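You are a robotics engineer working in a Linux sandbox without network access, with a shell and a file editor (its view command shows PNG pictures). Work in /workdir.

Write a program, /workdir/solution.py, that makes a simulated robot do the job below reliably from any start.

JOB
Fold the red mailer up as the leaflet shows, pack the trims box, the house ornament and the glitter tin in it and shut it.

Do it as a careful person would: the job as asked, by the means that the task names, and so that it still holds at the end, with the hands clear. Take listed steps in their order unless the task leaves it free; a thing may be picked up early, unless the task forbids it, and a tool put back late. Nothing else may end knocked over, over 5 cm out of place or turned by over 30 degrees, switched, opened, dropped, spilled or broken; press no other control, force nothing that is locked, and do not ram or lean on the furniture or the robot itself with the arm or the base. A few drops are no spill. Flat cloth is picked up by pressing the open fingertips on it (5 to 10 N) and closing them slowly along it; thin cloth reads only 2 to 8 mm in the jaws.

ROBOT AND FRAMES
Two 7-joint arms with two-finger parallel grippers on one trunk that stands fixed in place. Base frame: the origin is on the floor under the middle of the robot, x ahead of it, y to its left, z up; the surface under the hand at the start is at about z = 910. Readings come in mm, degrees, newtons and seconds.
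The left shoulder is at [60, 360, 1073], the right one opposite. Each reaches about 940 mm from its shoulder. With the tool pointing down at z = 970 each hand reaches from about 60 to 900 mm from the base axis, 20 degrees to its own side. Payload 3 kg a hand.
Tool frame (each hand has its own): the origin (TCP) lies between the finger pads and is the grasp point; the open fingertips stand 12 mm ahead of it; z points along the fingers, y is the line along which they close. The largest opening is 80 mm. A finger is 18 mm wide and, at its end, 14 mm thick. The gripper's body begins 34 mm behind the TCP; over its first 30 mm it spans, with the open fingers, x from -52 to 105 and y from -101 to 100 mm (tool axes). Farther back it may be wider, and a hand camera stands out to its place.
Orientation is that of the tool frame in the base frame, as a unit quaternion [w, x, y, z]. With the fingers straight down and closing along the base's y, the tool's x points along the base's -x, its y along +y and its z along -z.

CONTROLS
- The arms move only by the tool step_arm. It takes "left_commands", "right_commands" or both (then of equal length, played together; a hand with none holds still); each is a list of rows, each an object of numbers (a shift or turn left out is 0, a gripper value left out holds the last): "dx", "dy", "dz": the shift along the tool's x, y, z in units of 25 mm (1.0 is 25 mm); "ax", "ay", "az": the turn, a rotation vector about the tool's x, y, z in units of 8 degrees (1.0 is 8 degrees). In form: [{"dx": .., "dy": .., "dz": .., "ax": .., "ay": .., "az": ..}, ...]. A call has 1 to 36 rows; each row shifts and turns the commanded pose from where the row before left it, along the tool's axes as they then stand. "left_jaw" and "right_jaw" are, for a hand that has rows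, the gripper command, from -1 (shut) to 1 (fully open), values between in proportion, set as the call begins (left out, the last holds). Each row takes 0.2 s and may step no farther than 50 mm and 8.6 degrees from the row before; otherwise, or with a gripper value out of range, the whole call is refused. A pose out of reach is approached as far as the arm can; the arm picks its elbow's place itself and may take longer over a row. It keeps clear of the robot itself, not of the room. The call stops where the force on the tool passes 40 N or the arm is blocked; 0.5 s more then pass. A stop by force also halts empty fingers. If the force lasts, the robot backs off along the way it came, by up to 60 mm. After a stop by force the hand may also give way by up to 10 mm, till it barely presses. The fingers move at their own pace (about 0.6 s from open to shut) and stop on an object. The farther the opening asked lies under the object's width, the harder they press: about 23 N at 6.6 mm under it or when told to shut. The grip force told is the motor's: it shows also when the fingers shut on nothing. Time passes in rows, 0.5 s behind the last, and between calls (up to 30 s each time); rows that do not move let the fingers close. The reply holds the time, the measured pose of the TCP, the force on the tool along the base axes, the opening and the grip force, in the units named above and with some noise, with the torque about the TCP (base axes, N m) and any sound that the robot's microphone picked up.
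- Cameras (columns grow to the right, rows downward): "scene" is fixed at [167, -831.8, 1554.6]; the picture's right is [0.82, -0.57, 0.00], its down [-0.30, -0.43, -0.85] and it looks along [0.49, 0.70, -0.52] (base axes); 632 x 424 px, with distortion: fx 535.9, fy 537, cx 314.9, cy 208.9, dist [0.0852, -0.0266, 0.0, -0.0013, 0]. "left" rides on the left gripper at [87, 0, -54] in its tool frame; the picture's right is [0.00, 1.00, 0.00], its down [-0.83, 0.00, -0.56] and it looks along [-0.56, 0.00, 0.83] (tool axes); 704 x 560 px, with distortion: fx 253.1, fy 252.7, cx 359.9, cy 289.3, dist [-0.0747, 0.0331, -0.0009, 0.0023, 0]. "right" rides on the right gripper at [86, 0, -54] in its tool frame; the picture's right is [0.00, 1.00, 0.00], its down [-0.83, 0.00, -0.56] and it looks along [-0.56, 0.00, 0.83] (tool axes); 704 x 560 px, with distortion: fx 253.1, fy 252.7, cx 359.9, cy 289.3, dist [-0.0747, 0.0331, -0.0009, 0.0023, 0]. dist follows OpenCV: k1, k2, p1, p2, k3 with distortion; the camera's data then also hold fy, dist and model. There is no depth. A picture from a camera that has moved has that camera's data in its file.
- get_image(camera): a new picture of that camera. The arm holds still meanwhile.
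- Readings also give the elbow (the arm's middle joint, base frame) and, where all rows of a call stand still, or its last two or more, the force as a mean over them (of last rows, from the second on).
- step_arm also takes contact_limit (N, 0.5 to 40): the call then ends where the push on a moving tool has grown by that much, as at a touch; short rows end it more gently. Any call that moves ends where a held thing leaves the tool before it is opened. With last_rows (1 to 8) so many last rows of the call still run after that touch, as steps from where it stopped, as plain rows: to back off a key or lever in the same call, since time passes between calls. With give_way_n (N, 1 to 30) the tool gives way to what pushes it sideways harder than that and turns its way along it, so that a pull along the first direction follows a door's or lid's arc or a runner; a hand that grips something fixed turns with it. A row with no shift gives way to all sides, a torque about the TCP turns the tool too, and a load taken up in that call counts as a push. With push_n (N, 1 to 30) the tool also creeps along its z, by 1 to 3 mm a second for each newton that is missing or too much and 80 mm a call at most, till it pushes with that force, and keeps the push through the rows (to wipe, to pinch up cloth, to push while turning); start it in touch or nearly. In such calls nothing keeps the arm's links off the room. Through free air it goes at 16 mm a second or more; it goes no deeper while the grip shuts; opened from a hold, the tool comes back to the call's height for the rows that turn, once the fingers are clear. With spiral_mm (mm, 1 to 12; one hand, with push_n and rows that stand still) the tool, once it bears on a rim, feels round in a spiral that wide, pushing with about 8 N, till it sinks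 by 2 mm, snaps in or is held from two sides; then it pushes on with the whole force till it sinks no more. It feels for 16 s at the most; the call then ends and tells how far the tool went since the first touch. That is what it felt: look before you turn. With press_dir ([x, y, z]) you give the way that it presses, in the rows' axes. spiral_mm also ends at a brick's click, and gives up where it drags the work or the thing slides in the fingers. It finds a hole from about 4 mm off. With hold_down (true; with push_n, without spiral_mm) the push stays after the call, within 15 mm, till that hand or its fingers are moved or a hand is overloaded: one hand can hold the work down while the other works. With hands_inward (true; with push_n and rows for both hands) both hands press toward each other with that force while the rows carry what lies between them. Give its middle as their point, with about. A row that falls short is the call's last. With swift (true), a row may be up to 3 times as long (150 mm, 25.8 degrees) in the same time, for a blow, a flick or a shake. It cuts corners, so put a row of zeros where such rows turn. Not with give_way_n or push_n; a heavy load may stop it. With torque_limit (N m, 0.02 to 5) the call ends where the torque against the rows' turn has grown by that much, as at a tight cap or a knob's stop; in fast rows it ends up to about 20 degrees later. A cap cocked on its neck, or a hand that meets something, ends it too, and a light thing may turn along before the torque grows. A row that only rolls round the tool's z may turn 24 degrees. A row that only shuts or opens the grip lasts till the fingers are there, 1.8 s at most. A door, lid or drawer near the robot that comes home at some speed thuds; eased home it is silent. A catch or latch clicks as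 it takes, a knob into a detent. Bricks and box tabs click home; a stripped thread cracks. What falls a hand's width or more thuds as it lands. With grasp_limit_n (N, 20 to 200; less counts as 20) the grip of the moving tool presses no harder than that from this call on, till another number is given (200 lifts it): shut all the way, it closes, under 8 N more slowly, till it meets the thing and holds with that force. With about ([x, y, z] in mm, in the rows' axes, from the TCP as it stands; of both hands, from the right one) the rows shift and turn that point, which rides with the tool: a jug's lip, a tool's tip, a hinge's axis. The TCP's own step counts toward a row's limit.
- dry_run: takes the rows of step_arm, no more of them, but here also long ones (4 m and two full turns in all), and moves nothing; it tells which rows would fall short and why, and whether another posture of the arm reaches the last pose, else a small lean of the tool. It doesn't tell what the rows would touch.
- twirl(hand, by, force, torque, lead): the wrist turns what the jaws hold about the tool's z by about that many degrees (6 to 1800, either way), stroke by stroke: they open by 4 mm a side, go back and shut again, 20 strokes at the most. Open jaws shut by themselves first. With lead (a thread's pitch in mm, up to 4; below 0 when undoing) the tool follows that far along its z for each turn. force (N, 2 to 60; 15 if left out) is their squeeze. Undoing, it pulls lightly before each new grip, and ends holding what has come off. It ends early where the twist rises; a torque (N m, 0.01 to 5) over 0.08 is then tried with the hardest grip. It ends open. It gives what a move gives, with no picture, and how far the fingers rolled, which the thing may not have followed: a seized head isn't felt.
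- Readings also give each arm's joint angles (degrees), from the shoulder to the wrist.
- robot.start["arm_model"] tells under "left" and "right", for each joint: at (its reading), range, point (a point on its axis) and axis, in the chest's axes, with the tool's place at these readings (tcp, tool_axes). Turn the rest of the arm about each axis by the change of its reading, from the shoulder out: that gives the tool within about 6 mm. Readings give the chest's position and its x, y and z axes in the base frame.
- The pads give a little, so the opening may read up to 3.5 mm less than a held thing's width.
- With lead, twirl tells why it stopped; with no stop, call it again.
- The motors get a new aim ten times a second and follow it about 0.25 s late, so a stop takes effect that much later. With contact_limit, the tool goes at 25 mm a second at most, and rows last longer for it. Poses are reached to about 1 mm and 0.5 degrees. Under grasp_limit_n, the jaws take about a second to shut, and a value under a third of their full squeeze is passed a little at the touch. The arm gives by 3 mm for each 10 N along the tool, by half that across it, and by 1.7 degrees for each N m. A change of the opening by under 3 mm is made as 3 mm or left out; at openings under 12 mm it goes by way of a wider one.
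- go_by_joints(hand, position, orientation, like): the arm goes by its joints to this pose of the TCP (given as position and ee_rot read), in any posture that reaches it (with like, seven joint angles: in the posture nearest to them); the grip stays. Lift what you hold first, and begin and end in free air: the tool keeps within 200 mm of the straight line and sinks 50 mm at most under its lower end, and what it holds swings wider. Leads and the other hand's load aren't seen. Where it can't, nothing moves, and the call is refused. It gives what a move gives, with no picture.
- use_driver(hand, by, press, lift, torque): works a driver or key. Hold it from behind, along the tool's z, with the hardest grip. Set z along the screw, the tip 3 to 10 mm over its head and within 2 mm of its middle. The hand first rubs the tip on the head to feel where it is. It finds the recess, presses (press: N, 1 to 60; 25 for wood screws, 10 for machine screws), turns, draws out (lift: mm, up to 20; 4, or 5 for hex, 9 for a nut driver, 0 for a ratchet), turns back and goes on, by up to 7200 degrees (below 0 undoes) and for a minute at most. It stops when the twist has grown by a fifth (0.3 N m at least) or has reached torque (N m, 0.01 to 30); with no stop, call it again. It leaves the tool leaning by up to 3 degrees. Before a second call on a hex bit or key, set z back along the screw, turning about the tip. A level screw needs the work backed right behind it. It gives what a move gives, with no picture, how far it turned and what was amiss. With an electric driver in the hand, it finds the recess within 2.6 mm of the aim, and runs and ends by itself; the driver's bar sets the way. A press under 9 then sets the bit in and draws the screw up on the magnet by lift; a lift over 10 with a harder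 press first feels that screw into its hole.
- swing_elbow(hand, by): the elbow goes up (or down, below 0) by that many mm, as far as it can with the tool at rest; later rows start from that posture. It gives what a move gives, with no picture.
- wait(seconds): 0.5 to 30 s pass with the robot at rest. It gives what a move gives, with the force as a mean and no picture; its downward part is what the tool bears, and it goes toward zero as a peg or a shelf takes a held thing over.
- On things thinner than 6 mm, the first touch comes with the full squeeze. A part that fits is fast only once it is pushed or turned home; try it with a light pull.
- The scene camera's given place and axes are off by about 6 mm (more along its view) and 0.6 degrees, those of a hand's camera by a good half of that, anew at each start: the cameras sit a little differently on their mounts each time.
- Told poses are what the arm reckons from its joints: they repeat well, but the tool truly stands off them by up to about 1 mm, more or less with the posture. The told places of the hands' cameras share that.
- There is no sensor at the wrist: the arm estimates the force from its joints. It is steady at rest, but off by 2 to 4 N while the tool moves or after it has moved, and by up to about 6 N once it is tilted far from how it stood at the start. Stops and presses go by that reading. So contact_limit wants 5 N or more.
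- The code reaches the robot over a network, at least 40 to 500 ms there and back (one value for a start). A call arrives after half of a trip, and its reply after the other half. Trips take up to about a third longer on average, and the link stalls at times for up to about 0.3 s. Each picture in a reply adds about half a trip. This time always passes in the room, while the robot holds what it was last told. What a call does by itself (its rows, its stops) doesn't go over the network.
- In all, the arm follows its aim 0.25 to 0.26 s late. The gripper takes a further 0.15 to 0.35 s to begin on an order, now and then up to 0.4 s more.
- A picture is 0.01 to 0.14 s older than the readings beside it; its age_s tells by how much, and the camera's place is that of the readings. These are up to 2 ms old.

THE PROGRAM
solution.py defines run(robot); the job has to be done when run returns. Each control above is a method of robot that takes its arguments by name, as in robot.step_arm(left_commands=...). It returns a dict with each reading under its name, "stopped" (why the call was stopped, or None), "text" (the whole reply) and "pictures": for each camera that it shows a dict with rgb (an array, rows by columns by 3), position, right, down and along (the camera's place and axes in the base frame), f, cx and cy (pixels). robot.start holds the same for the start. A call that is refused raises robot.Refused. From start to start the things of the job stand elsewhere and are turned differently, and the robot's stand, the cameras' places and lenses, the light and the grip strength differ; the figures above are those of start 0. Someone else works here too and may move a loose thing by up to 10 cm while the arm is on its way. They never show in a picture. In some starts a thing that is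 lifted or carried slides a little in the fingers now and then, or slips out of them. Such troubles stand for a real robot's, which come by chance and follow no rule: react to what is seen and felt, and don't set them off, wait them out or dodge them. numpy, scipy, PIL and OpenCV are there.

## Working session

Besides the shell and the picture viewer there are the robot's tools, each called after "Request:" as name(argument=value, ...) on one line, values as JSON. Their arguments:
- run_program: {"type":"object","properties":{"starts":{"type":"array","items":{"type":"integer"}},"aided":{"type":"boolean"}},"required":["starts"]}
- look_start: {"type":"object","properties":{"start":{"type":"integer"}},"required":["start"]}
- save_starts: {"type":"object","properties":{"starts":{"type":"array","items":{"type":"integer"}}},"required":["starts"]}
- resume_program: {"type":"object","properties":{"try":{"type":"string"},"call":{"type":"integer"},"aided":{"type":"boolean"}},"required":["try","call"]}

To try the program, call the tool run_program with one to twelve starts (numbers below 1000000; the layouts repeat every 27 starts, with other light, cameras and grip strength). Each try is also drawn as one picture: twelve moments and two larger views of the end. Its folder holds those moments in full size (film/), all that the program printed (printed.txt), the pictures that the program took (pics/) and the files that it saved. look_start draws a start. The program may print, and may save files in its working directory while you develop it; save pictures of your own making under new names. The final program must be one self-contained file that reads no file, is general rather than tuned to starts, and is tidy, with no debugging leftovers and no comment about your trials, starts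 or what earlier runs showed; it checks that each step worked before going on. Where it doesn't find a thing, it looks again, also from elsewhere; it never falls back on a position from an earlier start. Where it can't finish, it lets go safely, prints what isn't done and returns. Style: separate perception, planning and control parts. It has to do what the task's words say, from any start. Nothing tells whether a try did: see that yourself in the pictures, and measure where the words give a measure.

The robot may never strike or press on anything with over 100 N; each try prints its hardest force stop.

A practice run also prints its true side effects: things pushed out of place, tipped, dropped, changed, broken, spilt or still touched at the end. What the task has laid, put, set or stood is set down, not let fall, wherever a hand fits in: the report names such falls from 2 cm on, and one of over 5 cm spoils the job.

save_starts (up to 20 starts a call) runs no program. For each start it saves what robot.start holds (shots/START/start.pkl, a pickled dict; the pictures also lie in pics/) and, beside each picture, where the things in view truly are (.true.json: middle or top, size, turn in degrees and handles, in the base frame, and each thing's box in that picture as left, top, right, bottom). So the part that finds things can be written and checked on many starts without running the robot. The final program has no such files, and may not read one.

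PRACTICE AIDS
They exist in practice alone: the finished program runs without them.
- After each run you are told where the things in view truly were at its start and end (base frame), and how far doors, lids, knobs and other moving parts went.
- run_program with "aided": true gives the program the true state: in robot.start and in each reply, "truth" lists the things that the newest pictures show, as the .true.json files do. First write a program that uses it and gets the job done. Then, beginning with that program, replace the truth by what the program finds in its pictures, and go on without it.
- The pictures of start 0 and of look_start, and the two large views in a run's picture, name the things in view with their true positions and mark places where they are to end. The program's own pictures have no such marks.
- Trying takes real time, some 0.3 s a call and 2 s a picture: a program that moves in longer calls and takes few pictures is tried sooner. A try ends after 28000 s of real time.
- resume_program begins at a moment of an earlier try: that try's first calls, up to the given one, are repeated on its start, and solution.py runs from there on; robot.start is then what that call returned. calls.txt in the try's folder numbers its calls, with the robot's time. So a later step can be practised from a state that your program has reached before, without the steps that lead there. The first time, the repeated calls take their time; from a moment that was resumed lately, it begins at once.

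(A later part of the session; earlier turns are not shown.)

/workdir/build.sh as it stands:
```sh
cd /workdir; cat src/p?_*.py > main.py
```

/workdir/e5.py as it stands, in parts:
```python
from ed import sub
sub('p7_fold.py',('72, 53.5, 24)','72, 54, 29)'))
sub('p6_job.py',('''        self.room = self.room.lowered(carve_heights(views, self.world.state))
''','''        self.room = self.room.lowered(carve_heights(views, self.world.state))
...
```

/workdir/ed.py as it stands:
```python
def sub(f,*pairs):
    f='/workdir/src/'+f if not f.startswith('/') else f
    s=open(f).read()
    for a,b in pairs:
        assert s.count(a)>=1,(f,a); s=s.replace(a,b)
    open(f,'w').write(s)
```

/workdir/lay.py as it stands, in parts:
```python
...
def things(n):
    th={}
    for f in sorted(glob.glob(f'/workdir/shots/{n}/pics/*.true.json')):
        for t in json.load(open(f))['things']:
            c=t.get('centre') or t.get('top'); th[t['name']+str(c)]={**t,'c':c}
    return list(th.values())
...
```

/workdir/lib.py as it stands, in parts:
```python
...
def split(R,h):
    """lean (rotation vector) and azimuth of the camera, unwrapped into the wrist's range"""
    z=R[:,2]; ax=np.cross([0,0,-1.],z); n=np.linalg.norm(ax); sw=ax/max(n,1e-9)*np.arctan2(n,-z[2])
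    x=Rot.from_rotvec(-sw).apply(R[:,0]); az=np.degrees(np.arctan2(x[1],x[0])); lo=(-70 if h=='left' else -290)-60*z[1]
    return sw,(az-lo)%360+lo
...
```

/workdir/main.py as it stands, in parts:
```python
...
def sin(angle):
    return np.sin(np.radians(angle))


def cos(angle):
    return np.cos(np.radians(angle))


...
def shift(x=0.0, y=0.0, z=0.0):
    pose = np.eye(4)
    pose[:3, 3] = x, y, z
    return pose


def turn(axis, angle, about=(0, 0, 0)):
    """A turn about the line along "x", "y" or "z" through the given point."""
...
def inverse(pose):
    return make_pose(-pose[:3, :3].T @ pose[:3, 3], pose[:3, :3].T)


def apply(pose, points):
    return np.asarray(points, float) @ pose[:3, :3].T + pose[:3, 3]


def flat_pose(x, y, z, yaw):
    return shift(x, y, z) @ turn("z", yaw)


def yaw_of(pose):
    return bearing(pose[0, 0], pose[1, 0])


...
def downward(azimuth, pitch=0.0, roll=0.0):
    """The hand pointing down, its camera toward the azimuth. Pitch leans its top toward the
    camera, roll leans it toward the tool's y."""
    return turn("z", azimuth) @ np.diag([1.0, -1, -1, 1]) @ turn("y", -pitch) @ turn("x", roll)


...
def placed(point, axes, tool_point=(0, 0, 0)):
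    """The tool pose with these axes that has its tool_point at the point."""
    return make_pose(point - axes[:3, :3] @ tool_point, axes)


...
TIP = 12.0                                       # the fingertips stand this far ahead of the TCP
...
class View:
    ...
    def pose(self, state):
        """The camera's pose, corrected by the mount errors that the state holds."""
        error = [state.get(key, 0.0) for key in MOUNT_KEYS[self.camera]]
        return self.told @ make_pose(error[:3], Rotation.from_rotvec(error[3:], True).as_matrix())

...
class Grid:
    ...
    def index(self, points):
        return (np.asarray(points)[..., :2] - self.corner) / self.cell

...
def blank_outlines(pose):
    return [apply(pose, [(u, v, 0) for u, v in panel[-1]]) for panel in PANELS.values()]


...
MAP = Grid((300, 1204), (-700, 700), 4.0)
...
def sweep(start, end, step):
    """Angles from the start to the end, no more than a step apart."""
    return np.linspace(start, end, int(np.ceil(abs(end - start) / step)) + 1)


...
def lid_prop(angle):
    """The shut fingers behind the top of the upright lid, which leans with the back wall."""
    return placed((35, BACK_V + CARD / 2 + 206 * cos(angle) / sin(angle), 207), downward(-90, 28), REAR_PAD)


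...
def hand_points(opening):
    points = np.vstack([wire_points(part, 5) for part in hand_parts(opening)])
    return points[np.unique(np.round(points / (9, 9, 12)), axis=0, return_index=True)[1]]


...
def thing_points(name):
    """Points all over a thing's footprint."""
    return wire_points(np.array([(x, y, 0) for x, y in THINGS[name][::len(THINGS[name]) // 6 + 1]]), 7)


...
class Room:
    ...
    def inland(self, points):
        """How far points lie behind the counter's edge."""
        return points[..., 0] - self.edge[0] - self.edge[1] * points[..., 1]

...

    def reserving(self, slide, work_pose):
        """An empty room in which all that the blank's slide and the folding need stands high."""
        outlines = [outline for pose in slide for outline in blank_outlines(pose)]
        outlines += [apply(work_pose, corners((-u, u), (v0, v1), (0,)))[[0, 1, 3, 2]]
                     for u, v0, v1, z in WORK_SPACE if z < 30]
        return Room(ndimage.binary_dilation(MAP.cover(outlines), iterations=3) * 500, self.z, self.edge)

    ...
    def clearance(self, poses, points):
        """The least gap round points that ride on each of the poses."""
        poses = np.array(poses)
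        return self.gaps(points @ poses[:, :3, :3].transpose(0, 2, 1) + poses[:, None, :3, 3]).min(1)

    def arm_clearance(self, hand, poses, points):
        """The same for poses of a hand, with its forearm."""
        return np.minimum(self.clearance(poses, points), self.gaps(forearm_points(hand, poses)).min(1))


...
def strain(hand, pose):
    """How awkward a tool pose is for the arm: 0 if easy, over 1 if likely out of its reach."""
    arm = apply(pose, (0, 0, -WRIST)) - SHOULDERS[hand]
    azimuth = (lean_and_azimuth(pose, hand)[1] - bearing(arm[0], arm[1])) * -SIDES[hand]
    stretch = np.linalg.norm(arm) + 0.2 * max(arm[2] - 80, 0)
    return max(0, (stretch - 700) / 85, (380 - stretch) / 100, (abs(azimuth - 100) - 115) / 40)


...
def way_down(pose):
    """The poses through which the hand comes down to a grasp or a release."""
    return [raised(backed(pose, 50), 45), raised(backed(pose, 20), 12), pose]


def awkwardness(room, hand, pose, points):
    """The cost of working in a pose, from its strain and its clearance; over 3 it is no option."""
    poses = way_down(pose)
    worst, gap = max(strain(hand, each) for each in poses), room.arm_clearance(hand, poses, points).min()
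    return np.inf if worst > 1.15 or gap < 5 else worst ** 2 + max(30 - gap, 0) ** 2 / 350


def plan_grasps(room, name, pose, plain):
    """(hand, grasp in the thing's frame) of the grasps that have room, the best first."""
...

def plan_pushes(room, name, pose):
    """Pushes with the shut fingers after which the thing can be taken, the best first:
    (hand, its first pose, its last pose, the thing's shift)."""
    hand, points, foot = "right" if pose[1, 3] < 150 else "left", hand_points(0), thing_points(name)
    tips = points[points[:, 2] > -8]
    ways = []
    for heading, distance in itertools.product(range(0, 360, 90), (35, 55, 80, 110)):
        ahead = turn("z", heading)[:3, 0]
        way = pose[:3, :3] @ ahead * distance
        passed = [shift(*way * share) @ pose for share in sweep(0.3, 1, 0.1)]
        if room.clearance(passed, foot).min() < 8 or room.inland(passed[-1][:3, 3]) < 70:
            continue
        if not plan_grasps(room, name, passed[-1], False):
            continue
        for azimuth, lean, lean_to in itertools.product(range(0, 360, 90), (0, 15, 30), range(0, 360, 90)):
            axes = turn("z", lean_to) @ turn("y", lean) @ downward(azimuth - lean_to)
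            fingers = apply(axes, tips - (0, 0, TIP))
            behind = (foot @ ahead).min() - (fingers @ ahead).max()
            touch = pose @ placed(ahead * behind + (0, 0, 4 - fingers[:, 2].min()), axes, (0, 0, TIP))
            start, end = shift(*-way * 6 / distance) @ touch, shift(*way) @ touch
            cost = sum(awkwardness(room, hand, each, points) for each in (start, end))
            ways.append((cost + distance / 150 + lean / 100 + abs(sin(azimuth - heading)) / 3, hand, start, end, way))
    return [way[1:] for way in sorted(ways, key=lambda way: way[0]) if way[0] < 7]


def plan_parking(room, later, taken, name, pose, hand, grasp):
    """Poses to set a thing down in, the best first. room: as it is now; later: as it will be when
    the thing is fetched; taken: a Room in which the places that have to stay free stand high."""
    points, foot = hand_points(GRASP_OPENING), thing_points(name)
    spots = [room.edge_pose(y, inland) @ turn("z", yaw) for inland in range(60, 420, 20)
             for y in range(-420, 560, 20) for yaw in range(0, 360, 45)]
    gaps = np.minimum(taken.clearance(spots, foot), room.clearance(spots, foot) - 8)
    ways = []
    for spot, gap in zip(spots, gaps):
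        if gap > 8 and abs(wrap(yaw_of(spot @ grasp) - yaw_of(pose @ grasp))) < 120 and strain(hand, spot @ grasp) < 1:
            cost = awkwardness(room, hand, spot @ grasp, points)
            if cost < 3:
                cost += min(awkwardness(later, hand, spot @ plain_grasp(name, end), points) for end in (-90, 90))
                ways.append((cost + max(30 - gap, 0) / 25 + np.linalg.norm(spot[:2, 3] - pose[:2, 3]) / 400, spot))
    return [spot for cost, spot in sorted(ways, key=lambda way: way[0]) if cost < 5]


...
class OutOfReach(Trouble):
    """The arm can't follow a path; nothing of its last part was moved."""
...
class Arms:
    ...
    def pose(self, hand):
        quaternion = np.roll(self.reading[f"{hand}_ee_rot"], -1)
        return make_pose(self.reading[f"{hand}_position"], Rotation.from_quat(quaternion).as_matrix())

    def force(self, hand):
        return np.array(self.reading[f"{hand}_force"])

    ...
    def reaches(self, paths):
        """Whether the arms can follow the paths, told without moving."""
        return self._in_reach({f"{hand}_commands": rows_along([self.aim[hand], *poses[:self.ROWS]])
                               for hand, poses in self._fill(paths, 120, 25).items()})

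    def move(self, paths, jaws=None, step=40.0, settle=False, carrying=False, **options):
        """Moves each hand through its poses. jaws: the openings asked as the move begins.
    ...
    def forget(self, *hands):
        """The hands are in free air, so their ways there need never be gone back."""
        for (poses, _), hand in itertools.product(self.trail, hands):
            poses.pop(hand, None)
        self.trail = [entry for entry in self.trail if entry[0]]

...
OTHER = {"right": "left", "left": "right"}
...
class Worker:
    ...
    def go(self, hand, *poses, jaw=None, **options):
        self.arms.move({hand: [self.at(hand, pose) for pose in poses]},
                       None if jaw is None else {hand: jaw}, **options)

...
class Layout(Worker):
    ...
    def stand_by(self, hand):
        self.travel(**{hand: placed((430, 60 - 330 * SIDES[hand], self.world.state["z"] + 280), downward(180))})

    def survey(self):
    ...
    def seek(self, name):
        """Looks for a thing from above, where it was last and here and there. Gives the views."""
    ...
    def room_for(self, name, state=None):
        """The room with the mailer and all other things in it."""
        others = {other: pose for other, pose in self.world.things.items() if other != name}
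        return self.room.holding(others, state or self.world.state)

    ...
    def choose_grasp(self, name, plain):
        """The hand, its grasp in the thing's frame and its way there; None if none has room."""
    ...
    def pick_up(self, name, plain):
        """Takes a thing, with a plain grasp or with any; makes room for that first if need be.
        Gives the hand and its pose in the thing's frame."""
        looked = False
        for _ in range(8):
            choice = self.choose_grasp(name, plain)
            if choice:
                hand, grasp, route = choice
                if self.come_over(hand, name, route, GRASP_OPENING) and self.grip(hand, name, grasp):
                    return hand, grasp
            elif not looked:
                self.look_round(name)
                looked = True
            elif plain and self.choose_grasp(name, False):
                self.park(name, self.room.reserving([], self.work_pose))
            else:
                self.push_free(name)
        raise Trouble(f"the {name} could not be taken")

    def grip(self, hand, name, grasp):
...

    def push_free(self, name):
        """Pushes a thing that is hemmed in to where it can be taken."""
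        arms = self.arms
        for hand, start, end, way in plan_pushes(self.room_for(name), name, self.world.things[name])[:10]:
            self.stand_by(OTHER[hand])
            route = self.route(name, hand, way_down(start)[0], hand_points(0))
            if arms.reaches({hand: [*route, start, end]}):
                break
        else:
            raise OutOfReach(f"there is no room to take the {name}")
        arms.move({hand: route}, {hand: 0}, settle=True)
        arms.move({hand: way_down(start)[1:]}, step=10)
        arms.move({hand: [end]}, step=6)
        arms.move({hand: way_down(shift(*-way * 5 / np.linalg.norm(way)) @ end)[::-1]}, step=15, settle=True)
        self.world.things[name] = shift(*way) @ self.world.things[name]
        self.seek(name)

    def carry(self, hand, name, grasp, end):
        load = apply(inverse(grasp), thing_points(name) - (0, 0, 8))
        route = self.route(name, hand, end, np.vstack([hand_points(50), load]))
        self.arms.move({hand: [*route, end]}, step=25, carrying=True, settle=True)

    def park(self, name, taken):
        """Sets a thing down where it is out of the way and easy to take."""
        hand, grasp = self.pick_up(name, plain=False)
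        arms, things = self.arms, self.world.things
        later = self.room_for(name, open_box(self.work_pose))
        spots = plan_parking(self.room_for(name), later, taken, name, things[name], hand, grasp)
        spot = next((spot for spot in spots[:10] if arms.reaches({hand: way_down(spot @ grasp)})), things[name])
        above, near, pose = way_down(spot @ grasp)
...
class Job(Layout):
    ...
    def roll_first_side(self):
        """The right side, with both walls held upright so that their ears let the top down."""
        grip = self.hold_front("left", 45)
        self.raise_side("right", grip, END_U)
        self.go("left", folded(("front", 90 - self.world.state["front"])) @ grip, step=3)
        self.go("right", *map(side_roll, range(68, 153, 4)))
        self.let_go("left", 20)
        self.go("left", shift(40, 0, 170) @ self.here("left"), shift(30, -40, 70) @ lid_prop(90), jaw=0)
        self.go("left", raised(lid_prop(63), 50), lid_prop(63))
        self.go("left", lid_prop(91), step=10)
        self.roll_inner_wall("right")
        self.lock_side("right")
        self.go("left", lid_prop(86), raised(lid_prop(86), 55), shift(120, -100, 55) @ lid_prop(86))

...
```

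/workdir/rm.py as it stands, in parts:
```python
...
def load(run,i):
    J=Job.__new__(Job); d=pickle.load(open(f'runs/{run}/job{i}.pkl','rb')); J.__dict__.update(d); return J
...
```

View /workdir/view/a.png

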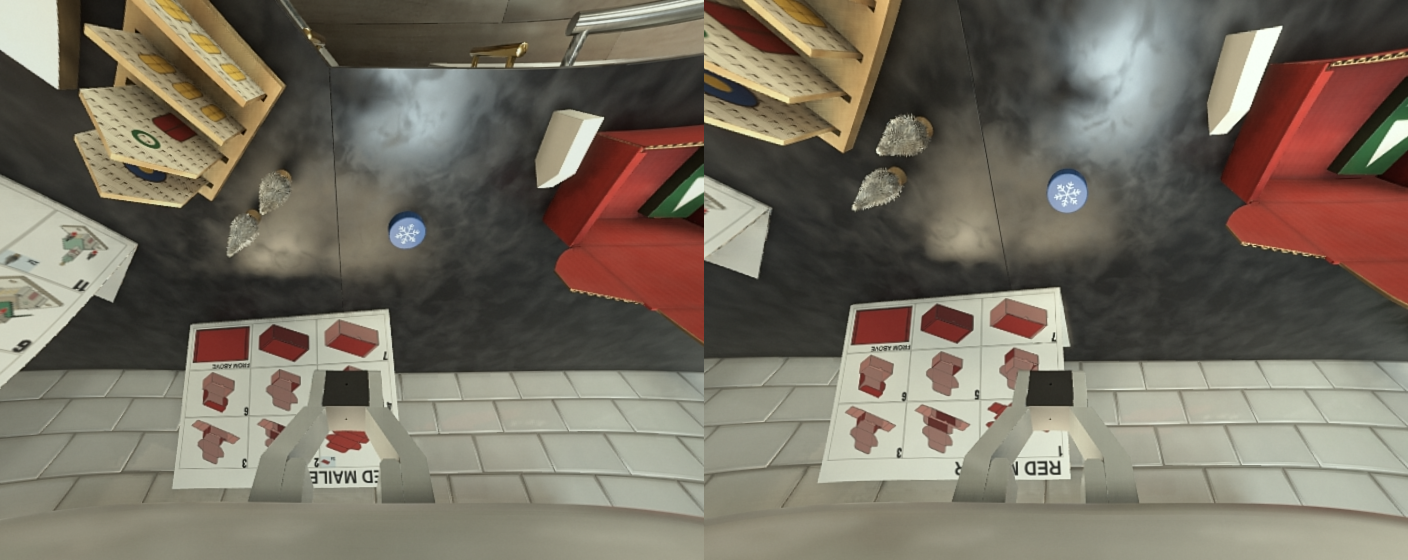

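```bash
cd /workdir; cat > t20.py <<'EOF'
import sys,rm,time
from main import *
j=rm.load('100_start13',8)
n='trims box'; P=j.world.things[n]=flat_pose(809,-215,910,-9)
for drop in (None,'glitter tin'):
    if drop: j.world.things.pop(drop)
    room=j.room_for(n); foot=thing_points(n)
    print(drop,len(plan_grasps(room,n,P,False)),len(plan_pushes(room,n,P)))
    for h in range(0,360,90):
        o=[]
        for d in (35,55,80,110,140,170):
            way=P[:3,:3]@turn('z',h)[:3,0]*d
            passed=[shift(*way*s)@P for s in sweep(.3,1,.1)]
            o.append((int(room.clearance(passed,foot).min()),len(plan_grasps(room,n,passed[-1],False))))
        print(h,o)
EOF
python t20.py; awk '/^== 6/{f=1} /^== 7/{f=0} f' runs/100_start20/log.txt | sed -E 's/ \| \[.*//' | grep -aE -A40 -m1 "raise_side" | cut -c5-8,30-140 | grep -av "^.\{0,6\}$" | sed -n '4,32p'
```

```text
None 0 0
0 [(0, 0), (0, 0), (0, 0), (0, 0), (0, 0), (0, 0)]
90 [(16, 0), (12, 0), (8, 0), (8, 0), (8, 0), (5, 0)]
180 [(0, 0), (0, 0), (0, 1), (0, 0), (0, 0), (0, 0)]
270 [(20, 0), (20, 0), (20, 0), (20, 0), (24, 0), (24, 0)]
glitter tin 0 0
0 [(0, 0), (0, 0), (0, 0), (0, 0), (0, 0), (0, 0)]
90 [(16, 0), (12, 0), (8, 0), (8, 0), (8, 0), (5, 0)]
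180 [(8, 0), (0, 8), (0, 31), (0, 39), (0, 13), (0, 0)]
270 [(20, 0), (20, 0), (20, 0), (20, 0), (24, 0), (24, 0)]
282 >raise_side:1995 l p[ 498  204 1003] F[1 1 0] w2.7 g26 fw=68 lfe=67 low=5 lbe=68 bw=75 lwt=2 rfe=66 liw=2
283 >raise_side:1996 r p[ 564 -101  999] F[-1  1  0] w50.3 g0 fw=68 lfe=67 low=5 lbe=68 bw=75 lwt=2 rfe=66 rbe=65
285  149 974 -89] -> [560 141 912 -89   0] since 283
285 >raise_side:1997 r p[ 563  -48 1005] F[-2  0  0] w49.9 g0 l p[498 185 946] F[ 2  0 -1] w2.7 g26 riw=7 fw=78 rwt
286 first_side:1960 l p[505 185 946] F[1 0 0] w2.7 g25 riw=6 lfe=67 rwt=6 row=59 rbe=75 rfe=86 lbe=68 bw=69
288 first_side:1961 r p[553  43 998] F[-1  1  3] w50.3 g0 rwt=53 riw=13 lfe=67 lbe=68 bw=69
289 >let_go:1545 l p[505 185 946] F[2 1 0] w19.9 g0 rwt=54 riw=12 fw=87 lfe=67 lbe=68 bw=69
290 >let_go:1546 l p[ 505  185 1006] F[ 1  0 -1] w19.9 g0 rwt=56 riw=11 fw=86 lfe=67 lbe=68 bw=69
292 first_side:1963 l p[ 576  206 1203] F[ 0  0 -2] w0.0 g20 rwt=58 riw=9 fw=85 bw=69
294 first_side:1964 l p[ 722  178 1133] F[ 1  0 -1] w0.0 g21 rwt=58 riw=8 fw=85 bw=69
296 first_side:1965 l p[ 614  177 1141] F[ 1  2 13] w0.0 g20 rwt=58 riw=8 tf=14 l=15 fw=85 bw=78
298 >roll_inner_wall:2002 r p[559  47 958] F[1 1 0] w50.7 g1 riw=81 rwt=68 tf=14 fw=85 bw=78 l=15
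299 >roll_inner_wall:2004 r p[558  59 959] F[-1  1  0] w37.8 g0 riw=79 rwt=66 tf=14 fw=85 bw=78 l=16
300 >roll_inner_wall:2004 r p[558  54 959] F[-2  2  0] w28.1 g1 rwt=64 tf=14 fw=85 bw=78 l=17
301 >roll_inner_wall:2005 r p[558  49 956] F[-2  1 -1] w17.6 g4 riw=106 rwt=61 tf=6 fw=85 bw=78 l=17
01 rnner_wall:2005 stopped in row 4 (right hand): the held thing left the tool; the commanded pose is now the measu
302 >roll_inner_wall:2005 r p[559  49 956] F[-2  1 -2] w17.6 g3 riw=107 rwt=60 tf=6 fw=85 bw=78 l=17
303 >lock_side:2011 r p[559  47 956] F[-1  0 -1] w9.0 g26 riw=120 rwt=59 tf=6 fw=85 bw=79 l=17
304 >lock_side:2013 r p[559  47 953] F[-1  2  0] w14.0 g0 riw=118 rwt=56 tf=6 fw=85 bw=79 l=16
305 >lock_side:2014 r p[560  47 952] F[-1 -1  0] w10.1 g5 riw=120 rwt=57 tf=6 fw=85 bw=79 l=16
306 _wall:2032 r p[560  46 952] F[-4 -4 14] w9.0 g12 riw=120 rwt=59 tf=6 fw=85 bw=80 l=16
307 _wall:2032 r p[560  47 952] F[-5 -8 24] w10.1 g5 riw=115 rwt=62 tf=6 fw=85 bw=80 l=15
308 _wall:2032 r p[560  47 952] F[-6 -7 29] w10.1 g5 riw=113 rwt=64 tf=5 fw=85 bw=80 l=15
309 _wall:2032 r p[560  47 951] F[-6 -7 29] w10.1 g8 riw=110 rwt=67 tf=5 fw=85 bw=81 l=14
310 _wall:2032 r p[560  47 951] F[-6 -7 31] w10.1 g8 riw=109 rwt=69 tf=5 fw=85 bw=81 l=14
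311 _wall:2032 r p[560  47 951] F[-6 -8 31] w10.1 g8 riw=109 rwt=69 tf=5 fw=85 bw=81 l=14
312 _wall:2032 r p[560  47 951] F[-6 -8 31] w10.1 g8 riw=109 rwt=69 tf=5 fw=85 bw=81 l=14
313 _wall:2036 r p[559  46 952] F[0 0 1] w9.4 g5 riw=111 rwt=68 tf=5 fw=85 bw=82 l=13
314 >lock_side:2018 r p[559  47 952] F[-1  1  1] w14.4 g0 riw=109 rwt=66 tf=5 fw=85 bw=82 l=12
```

```bash
cd /workdir; for d in runs/098_start* runs/100_start*; do echo -n "$(basename $d) "; awk '/^== 6/{f=1} /^== 7/{f=0} f' $d/log.txt | grep -a "^  \.#" | grep -aE "hold_front>shut|roll_first_side:|roll_side>roll_first_side" | sed -E 's/ \| \[.*//' | python -c "
import sys,re
o=[]
for l in sys.stdin:
    g=lambda k:(re.search(' '+k+r'=(-?\d+)',l) or [0,'-'])[1]
    o.append('%s/%s/%s'%(g('bw'),g('l'),g('rwt')))
    f=re.search(r'F\[(.*?)\]',l)[1]
    o[-1]+=' F'+f.split()[-1] if abs(int(f.split()[-1]))>4 else ''
print(' | '.join(o))"; done
```

```text
098_start1 76/-/- | 71/-/7 F5 | 71/-/51 | 71/-/57 | 71/-/57 | -/4/58 | -/-/-
098_start15 77/-/- | 71/-/7 F5 | 71/-/52 | 71/-/58 | 71/-/59 | -/4/59 | -/-/-
098_start22 77/-/- | 71/-/7 | 71/-/51 | 71/-/56 | 71/-/57 | 81/11/57 F16 | -/-/-
098_start4 76/-/- | 71/-/7 | 71/-/53 | 71/-/58 | 71/-/57 | -/4/57 | -/-/-
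098_start5 76/-/- | 70/-/6 | 70/-/53 | 70/-/59 | 70/-/60 | -/4/60 | -/-/-
098_start6 77/-/- | 71/-/6 | 71/-/53 | 71/-/59 | 71/-/59 | -/4/60 | -/-/-
098_start8 77/-/- | 72/-/6 | 72/-/54 | 72/-/60 | 72/-/60 | -/4/61 | -/-/-
098_start9 76/-/- | 73/-/6 | 73/-/53 | 73/-/58 | 73/-/59 | -/5/59 | -/-/-
100_start11 78/-/- | 72/-/6 | 72/-/53 | 72/-/57 | 72/-/58 | -/4/57 F7 | -/-/-
100_start12 76/-/- | 71/-/6 | 71/-/55 | 71/-/59 | 71/-/60 | -/4/60 | -/-/-
100_start13 76/-/- | 71/-/6 | 71/-/53 | 71/-/58 | 71/-/59 | -/5/59 | -/-/-
100_start14 76/-/- | 71/-/6 | 71/-/53 | 71/-/59 | 71/-/59 | -/4/59 | -/-/-
100_start17 76/-/- | 71/-/7 | 71/-/51 | 71/-/57 | 71/-/58 | -/4/57 | -/-/-
100_start18 76/-/- | 70/-/6 F5 | 70/-/54 F5 | 70/-/59 | 70/-/60 | -/5/60 | -/-/-
100_start19 76/-/- | 71/-/6 | 71/-/54 | 71/-/57 | 71/-/58 | -/4/58 F6 | -/-/-
100_start20 76/-/- | 69/-/6 | 69/-/53 | 69/-/58 | 69/-/58 | 78/15/58 F13 | -/5/-
```

```bash
cd /workdir; cat > e6.py <<'EOF'
from ed import sub
s=open('src/p4_room.py').read()
a=s.index('def plan_pushes'); b=s.index('def plan_parking')
s=s[:a]+'''def plan_pushes(room, name, pose):
    """Pushes with the shut fingers, straight or round a bend, after which the thing can be taken, the
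    best first: (hand, its poses, the thing's last pose)."""
    hand, points, foot = "right" if pose[1, 3] < 150 else "left", hand_points(0), thing_points(name)
    tips = points[points[:, 2] > -8]
    ways = []
    for heading, distance, bend in itertools.product(range(0, 360, 90), (35, 60, 90, 130, 170), (0, 0.3, -0.3, 0.6, -0.6)):
        ahead, swing = turn("z", heading)[:3, 0], bend * distance / 8
        step = turn("z", swing / 2) @ shift(*ahead * distance / 8) @ turn("z", swing / 2)
        passed = np.array([pose @ np.linalg.matrix_power(step, k) for k in range(9)])
        gaps = room.clearance(passed, foot)
        if gaps[1:].min() < min(gaps[0], 8) or gaps[-1] < 8 or room.inland(passed[:, :3, 3])[-1] < 70:
            continue
        if bend and name == "glitter tin" or not plan_grasps(room, name, passed[-1], False):
            continue
        for azimuth, lean, lean_to in itertools.product(range(0, 360, 90), (0, 15, 30, 42), range(0, 360, 90)):
            axes = turn("z", lean_to) @ turn("y", lean) @ downward(azimuth - lean_to)
            fingers = apply(axes, tips - (0, 0, TIP))
            behind = (foot @ ahead).min() - (fingers @ ahead).max()
            touch = placed(ahead * behind + (0, 0, 4 - fingers[:, 2].min()), axes, (0, 0, TIP))
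            poses = [pose @ shift(*-6 * ahead) @ touch, *passed @ touch]
            if apply(touch, points)[:, 2].min() > 3 and room.arm_clearance(hand, poses, points).min() >= 5:
                cost = sum(awkwardness(room, hand, each, points) for each in (poses[0], poses[-1]))
                cost += distance / 150 + abs(bend) + lean / 100 + abs(sin(azimuth - heading)) * (0.3 + 2 * abs(bend))
                ways.append((cost, hand, poses, passed[-1]))
    return [way[1:] for way in sorted(ways, key=lambda way: way[0]) if way[0] < 8]


'''+s[b:]
open('src/p4_room.py','w').write(s)
s=open('src/p6_job.py').read()
a=s.index('    def push_free'); b=s.index('    def carry')
s=s[:a]+'''    def push_free(self, name):
        """Pushes a thing that is hemmed in to where it can be taken. Tells whether there is a way."""
        arms = self.arms
        for hand, poses, end in plan_pushes(self.room_for(name), name, self.world.things[name])[:10]:
            self.stand_by(OTHER[hand])
            route = self.route(name, hand, way_down(poses[0])[0], hand_points(0))
            if arms.reaches({hand: route + poses}):
                arms.move({hand: route}, {hand: 0}, settle=True)
                arms.move({hand: way_down(poses[0])[1:]}, step=10)
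                arms.move({hand: poses}, step=5)
                back = end @ inverse(self.world.things[name]) @ poses[0]
                arms.move({hand: way_down(back)[::-1]}, step=15, settle=True)
                arms.forget(hand)
                self.world.things[name] = end
                self.seek(name)
                return True
        return False

    def clear_round(self, name):
        """Takes the nearest loose thing away from one that it hems in."""
        things = self.world.things
        distances = {other: np.linalg.norm(things[other][:3, 3] - things[name][:3, 3]) for other in things
                     if other != name and other not in self.world.packed}
        for other in sorted(distances, key=distances.get):
            if distances[other] < 170 and self.choose_grasp(other, False):
                return self.park(other, self.room.reserving([], self.work_pose, things[name]))
        raise OutOfReach(f"there is no room to take the {name}")

'''+s[b:]
open('src/p6_job.py','w').write(s)
sub('p6_job.py',('''            else:
                self.push_free(name)
''','''            elif not self.push_free(name):
                self.clear_round(name)
'''))
sub('p4_room.py',('''    def reserving(self, slide, work_pose):
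        """An empty room in which all that the blank's slide and the folding need stands high."""
        outlines = [outline for pose in slide for outline in blank_outlines(pose)]
''','''    def reserving(self, slide, work_pose, *places):
        """An empty room in which all that the blank's slide and the folding need stands high, and
        so do the surroundings of the places."""
        outlines = [outline for pose in slide for outline in blank_outlines(pose)]
        outlines += [apply(place, [(130 * cos(a), 130 * sin(a), 0) for a in range(0, 360, 30)]) for place in places]
'''))
sub('p7_fold.py',('''        self.go("left", lid_prop(91), step=10)
''','''        slack = self.arms.force("left")
        self.go("left", lid_prop(91), step=10)
        if np.linalg.norm(self.arms.force("left") - slack) > 8:      # the back ear is caught on the top's end
            self.go("right", *map(side_roll, (*range(148, 131, -4), *range(132, 153, 4))))
'''))
EOF
python e6.py; bash build.sh; cat > t20.py <<'EOF'
import sys,rm,time
from main import *
j=rm.load('100_start13',8)
n='trims box'; P=j.world.things[n]=flat_pose(809,-215,910,-9)
for drop in (None,'glitter tin'):
    if drop: j.world.things.pop(drop)
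    room=j.room_for(n); t=time.time(); W=plan_pushes(room,n,P)
    print(drop,len(W),time.time()-t)
    for h,ps,e in W[:4]: print(ps[0][:3,3],ps[0][:3,2],ps[0][:3,0],e[:2,3],yaw_of(e))
EOF
python t20.py
```

```text
None 0 2.9390273094177246
glitter tin 0 4.477342367172241
```

```bash
cd /workdir; cat > t20.py <<'EOF'
import sys,rm,time
from main import *
j=rm.load('100_start13',8)
n='trims box'; P=j.world.things[n]=flat_pose(809,-215,910,-9)
j.world.things.pop('glitter tin'); room=j.room_for(n); foot=thing_points(n)
for distance,bend in itertools.product((90,130,170),(0,.3,.6)):
    ahead, swing = turn("z", 90)[:3, 0], bend * distance / 8
    step = turn("z", swing / 2) @ shift(*ahead * distance / 8) @ turn("z", swing / 2)
    passed = np.array([P @ np.linalg.matrix_power(step, k) for k in range(9)])
    print(distance,bend,passed[-1][:2,3],room.clearance(passed,foot),len(plan_grasps(room,n,passed[-1],False)))
points=hand_points(0); tips = points[points[:, 2] > -8]; R=[]
for azimuth, lean, lean_to in itertools.product(range(0, 360, 90), (0, 15, 30, 42), range(0, 360, 90)):
    axes = turn("z", lean_to) @ turn("y", lean) @ downward(azimuth - lean_to)
    fingers = apply(axes, tips - (0, 0, TIP))
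    behind = (foot @ ahead).min() - (fingers @ ahead).max()
    touch = placed(ahead * behind + (0, 0, 4 - fingers[:, 2].min()), axes, (0, 0, TIP))
    poses = [P @ shift(*-6 * ahead) @ touch, *passed @ touch]
    R.append((azimuth,lean,lean_to,int(apply(touch, points)[:, 2].min()),room.arm_clearance('right', poses, points),round(strain('right',poses[0]),1),round(strain('right',poses[-1]),1)))
for r in sorted(R,key=lambda r:-r[4][:4].min())[:8]: print(r)
i=np.rint(MAP.index(np.array([[x,-215,910.] for x in range(820,900,8)]))).astype(int); print(room.heights[i[:,0],i[:,1]])
i=np.rint(MAP.index(np.array([[x,-260,910.] for x in range(700,900,8)]))).astype(int); print(room.heights[i[:,0],i[:,1]])
import pickle
print([t for t in pickle.load(open('runs/100_start13/survey.pkl','rb'))[1] if 'leaflet' in t['name']][:2])
EOF
python t20.py
```

```text
90 0 [ 823.1 -126.1] [21.5 20.4 17.9 16.  12.  12.   8.   8.   5.7] 0
90 0.3 [ 802.  -126.1] [21.5 20.  20.  20.  16.5 22.6 25.3 25.3 21.5] 2
90 0.6 [ 782.2 -132.5] [21.5 20.  20.  16.  20.  28.  28.  25.3 32. ] 23
130 0 [829.3 -86.6] [21.5 20.  16.  12.   8.   8.   8.   8.   5.7] 0
130 0.3 [785.8 -89.6] [21.5 20.  20.  17.9 26.8 24.3 24.  28.  32. ] 5
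130 0.6 [ 748.8 -110.8] [21.5 20.  16.  22.6 28.  28.3 36.  48.  64. ] 53
170 0 [835.6 -47.1] [21.5 20.  12.  12.   8.   8.   8.   8.   5.7] 0
170 0.3 [762.3 -57.2] [21.5 20.  16.  26.8 24.  24.  32.  40.2 57.3] 10
170 0.6 [ 709.5 -104.5] [21.5 20.  17.9 28.  28.  44.  64.  84.4 79.2] 68
(0, 0, 0, 4, array([0., 0., 0., 0., 0., 0., 0., 0., 0., 0.]), np.float64(0.6), np.float64(1.8))
(0, 0, 90, 4, array([0., 0., 0., 0., 0., 0., 0., 0., 0., 0.]), np.float64(0.6), np.float64(1.8))
(0, 0, 180, 4, array([0., 0., 0., 0., 0., 0., 0., 0., 0., 0.]), np.float64(0.6), np.float64(1.8))
(0, 0, 270, 4, array([0., 0., 0., 0., 0., 0., 0., 0., 0., 0.]), np.float64(0.6), np.float64(1.8))
(0, 15, 0, 4, array([0., 0., 0., 0., 0., 0., 0., 0., 0., 0.]), np.float64(1.2), np.float64(1.9))
(0, 15, 90, 4, array([0., 0., 0., 0., 0., 0., 0., 0., 0., 8.]), np.float64(0.8), np.float64(1.8))
(0, 15, 180, 4, array([0., 0., 0., 0., 0., 0., 0., 0., 0., 0.]), 0, np.float64(1.7))
(0, 15, 270, 4, array([0., 0., 0., 0., 0., 0., 0., 0., 0., 0.]), np.float64(0.4), np.float64(1.8))
[  0.   0.   0.   0.   0.   0. 500. 500. 500. 500.]
[  0.   0.   0.   0.   0.   0.   0.   0.   0.   0.   0.   0.   0.   0.   0.   0.   0.   0.   0.   0.   0.   0. 260. 260. 500.]
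[]
```

```bash
cd /workdir && ls && wc -l src/*.py && cat build.sh && cat dev.py && cat solution.py
```

```text
__pycache__
build.sh
dev.py
dv.py
e1.py
e2.py
e3.py
e4.py
e5.py
e6.py
ed.py
geo.py
kin.py
kin2.py
last.sh
lay.py
lib.py
main.py
mock.py
mock2.py
mont.py
o1.txt
o2.txt
pics
rm.py
runs
s2.pkl
seq.py
shots
solution.py
src
src_bak1
src_bak2
src_bak3
start0
t1.py
t10.py
t11.py
t12.py
t13.py
t14.py
t15.py
t16.py
t17.py
t18.py
t19.py
t2.py
t20.py
t3.py
t4.py
t5.py
t6.py
t7.py
t8.py
t9.py
tr.sh
view
vw.py
   222 src/p1_model.py
   283 src/p2_see.py
   172 src/p3_things.py
   104 src/p3_world.py
   182 src/p4_poses.py
   287 src/p4_room.py
   212 src/p5_control.py
   350 src/p6_job.py
   357 src/p7_fold.py
    22 src/p8_run.py
  2191 total
cd /workdir; cat src/p?_*.py > main.py
"""dev wrapper: logs estimates against truth, saves the job at each step"""
import sys,pickle,traceback,glob,time
sys.path.insert(0,'/workdir')
import main; from main import *
np.set_printoptions(precision=1,suppress=True,linewidth=200)
F=[]
def log(*a):
    if not F: F.append(open('log.txt','w'))
    print(*a,file=F[0],flush=True)
def where():
    f=[x for x in traceback.extract_stack() if x.filename.endswith('main.py') and x.name not in('move','go','go_both','<listcomp>','set_jaws','attempt')]
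    return '>'.join(x.name for x in f[-2:])+':%d'%f[-1].lineno if f else ''
short=lambda n:''.join(w[0] for w in n.split())
class Proxy:
    def __init__(s,r,n=0): s.r=r; s.n=n; s.Refused=r.Refused; s.start=r.start; s.tr={}; s.raw=[(c,p,{k:v for k,v in r.start.items() if k!='pictures'}) for c,p in r.start.get('pictures',{}).items()]; s.last=r.start; s.all=[]; s.note(r.start)
    def note(s,x):
        for t in x.get('truth') or []:
            o=s.tr.get(t['name'])
            if o and t['name'] in (*THINGS,'red mailer') and np.linalg.norm(np.subtract(t['centre'],o['centre']))>12: log('  .#%d MOVED'%s.n,t['name'],np.round([*o['centre'],o['yaw']]).astype(int),'->',np.round([*t['centre'],t['yaw'],t.get('tilt',0)]).astype(int),'since',o['n'])
            s.tr[t['name']]={**t,'n':s.n}; s.all.append(t)
    def dry_run(s,**k):
        x=s.r.dry_run(**k); s.n+=1
        if not x['text'].startswith('every row'): log('  #%d DRY'%s.n,where(),x['text'][:230].replace('\n',' '))
        return x
    def get_image(s,**k):
        x=s.r.get_image(**k); s.n+=1; s.note(x)
        s.vlog(k['camera'],x)
        if s.raw is not None: s.raw.append((k['camera'],x['pictures'][k['camera']],{a:b for a,b in s.last.items() if a!='pictures'}))
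        return x
    def vlog(s,c,x):
        with open('views.pkl','ab') as f: pickle.dump((s.n,c,{a:b for a,b in x['pictures'][c].items() if a!='rgb'},{a:b for a,b in s.last.items() if a not in('pictures','text','truth')},dict(s.job.world.state),dict(s.job.world.things),x.get('truth')),f)
    def step_arm(s,**k):
        x=s.last=s.r.step_arm(**k); s.n+=1; s.note(x); H=[h for h in SIDES if h+'_commands' in k]
        ang=' '.join(short(t['name'][11:])+'=%d'%t['now'] for t in x.get('truth') or [] if 'now' in t and 'mailer' in t['name'] and abs(t['now'])>1.5 and abs(t['now']-89.5)>2)
        for t in x.get('truth') or []:
            for h in H:
                if t['name'] in THINGS and 40<x[h+'_gripper_width']<56:
                    P=make_pose(x[h+'_position'],Rotation.from_quat(np.roll(x[h+'_ee_rot'],-1)).as_matrix()); q=apply(inverse(P),t['centre'])
                    if np.linalg.norm(q)<50: ang+=' HELD%s tilt %d'%(q,t.get('tilt',0))
        heard=[l for l in x['text'].splitlines() if l.startswith('heard')]
        log('  .#%d t=%.0f'%(s.n,x['t']),where(),*['%s p%s F%s w%.1f g%.0f'%(h[0],np.round(x[h+'_position']).astype(int),np.round(x[h+'_force']).astype(int),x[h+'_gripper_width'],x[h+'_finger_force']) for h in H],ang,'|',*[str(np.round(x[h+'_joint angles']).astype(int)) for h in H])
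        if x['stopped'] or heard: log('  #%d'%s.n,where(),(x['stopped'] or '')[:110],*heard)
        return x
    def __getattr__(s,name):
        def f(**k): x=s.last=getattr(s.r,name)(**k); s.n+=1; s.note(x); log('  #%d'%s.n,name,where(),x['stopped'] or '',*[str(np.round(x[h+'_joint angles']).astype(int)) for h in SIDES]); return x
        return f
def start(robot,first=0,last=99,src=None,patch=None,at=None,call=None):
    job=Job(robot); n=0
    if src:
        d=pickle.load(open('/workdir/runs/%s/job%d.pkl'%(src,first if at is None else at),'rb')); n=d.pop('n'); job.__dict__.update(d); job.arms.reading=robot.start
        if call: n=call; job.arms.aim={h:job.arms.pose(h) for h in SIDES}
    p=job.arms.robot=Proxy(robot,n); p.job=job; p.raw=None if src else p.raw; W=World
    def report(self,tag,st=None,share=0):
        st=st or self.state; m=p.tr.get('red mailer'); o=[]
        for name in CREASES:
            t=p.tr.get('red mailer '+{'front':'front wall','back':'back wall','tuck':'tuck flap'}.get(name,name.replace('outer','outer wall').replace('inner','inner wall').replace('top','wall top').replace('wing','lid wing')))
            if t and p.n-t['n']<4 and (abs(t['now']-st[name])>2.5 or abs(t['now'])>15 and abs(t['now']-90)>1.5): o.append('%s=%d%+.0f'%(short(name),t['now'],st[name]-t['now']))
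            elif not t and abs(st[name])>15: o.append('%s~%d'%(short(name),st[name]))
        log(' #%d'%p.n,tag,'%.2f'%share,np.round([st['x'],st['y'],st['yaw']]).astype(int),'err',np.array([st['x']-m['centre'][0],st['y']-m['centre'][1],wrap(st['yaw']-m['yaw'])]) if m else '',*o)
    def hook(cls,name,after):
        g=getattr(cls,name)
        def f(self,*a,**k): r=g(self,*a,**k); after(self,r,*a); return r
        setattr(cls,name,f)
    def thing(self,r,views,name):
        t=p.tr.get(name); P=self.things[name]
        log(' #%d'%p.n,name,r,np.round([*P[:2,3],yaw_of(P)]).astype(int),'err',(np.r_[P[:3,3]+[0,0,9]-t['centre'],wrap(yaw_of(P)-t['yaw'],180)],t['tilt']) if t else '', apply(inverse(self.mailer),t['centre']) if t else '')
    hook(W,'track',lambda self,r,*a:report(self,where().split(':')[0],*r)); hook(W,'calibrate',lambda self,r,*a:report(self,'calibrate')); hook(W,'track_thing',thing)
    hook(World,'locate',lambda self,r,*a:'check_place' in where() and log(' #%d check'%p.n,where(),'%.2f'%r[1],np.array([r[0][k]-self.state[k] for k in('x','y','yaw')])))
    gb=Arms.go_back
    def go_back(self): log('== TROUBLE #%d'%p.n,sys.exc_info()[1]); gb(self)
    Arms.go_back=go_back
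    if patch: patch(job)
    for i,(name,step) in enumerate(job.steps()):
        if i<first: continue
        job.arms.robot=None; pickle.dump({**job.__dict__,'n':p.n},open('job%d.pkl'%i,'wb')); job.arms.robot=p
        if i>=last: break
        log('== %d %s call %d t=%.0f'%(i,name,p.n,job.arms.reading['t']))
        try: ok=job.attempt(name,step)
        except Exception: log(traceback.format_exc()); raise
        if i==0 and p.raw: pickle.dump((p.raw,p.all),open('survey.pkl','wb')); p.raw=None
        if not ok: log('== FAILED',name); return job
    log('== END call %d t=%.0f'%(p.n,job.arms.reading['t']))
    return job
import sys; sys.path.insert(0,'/workdir')
import dev
def run(robot): dev.start(robot)
```

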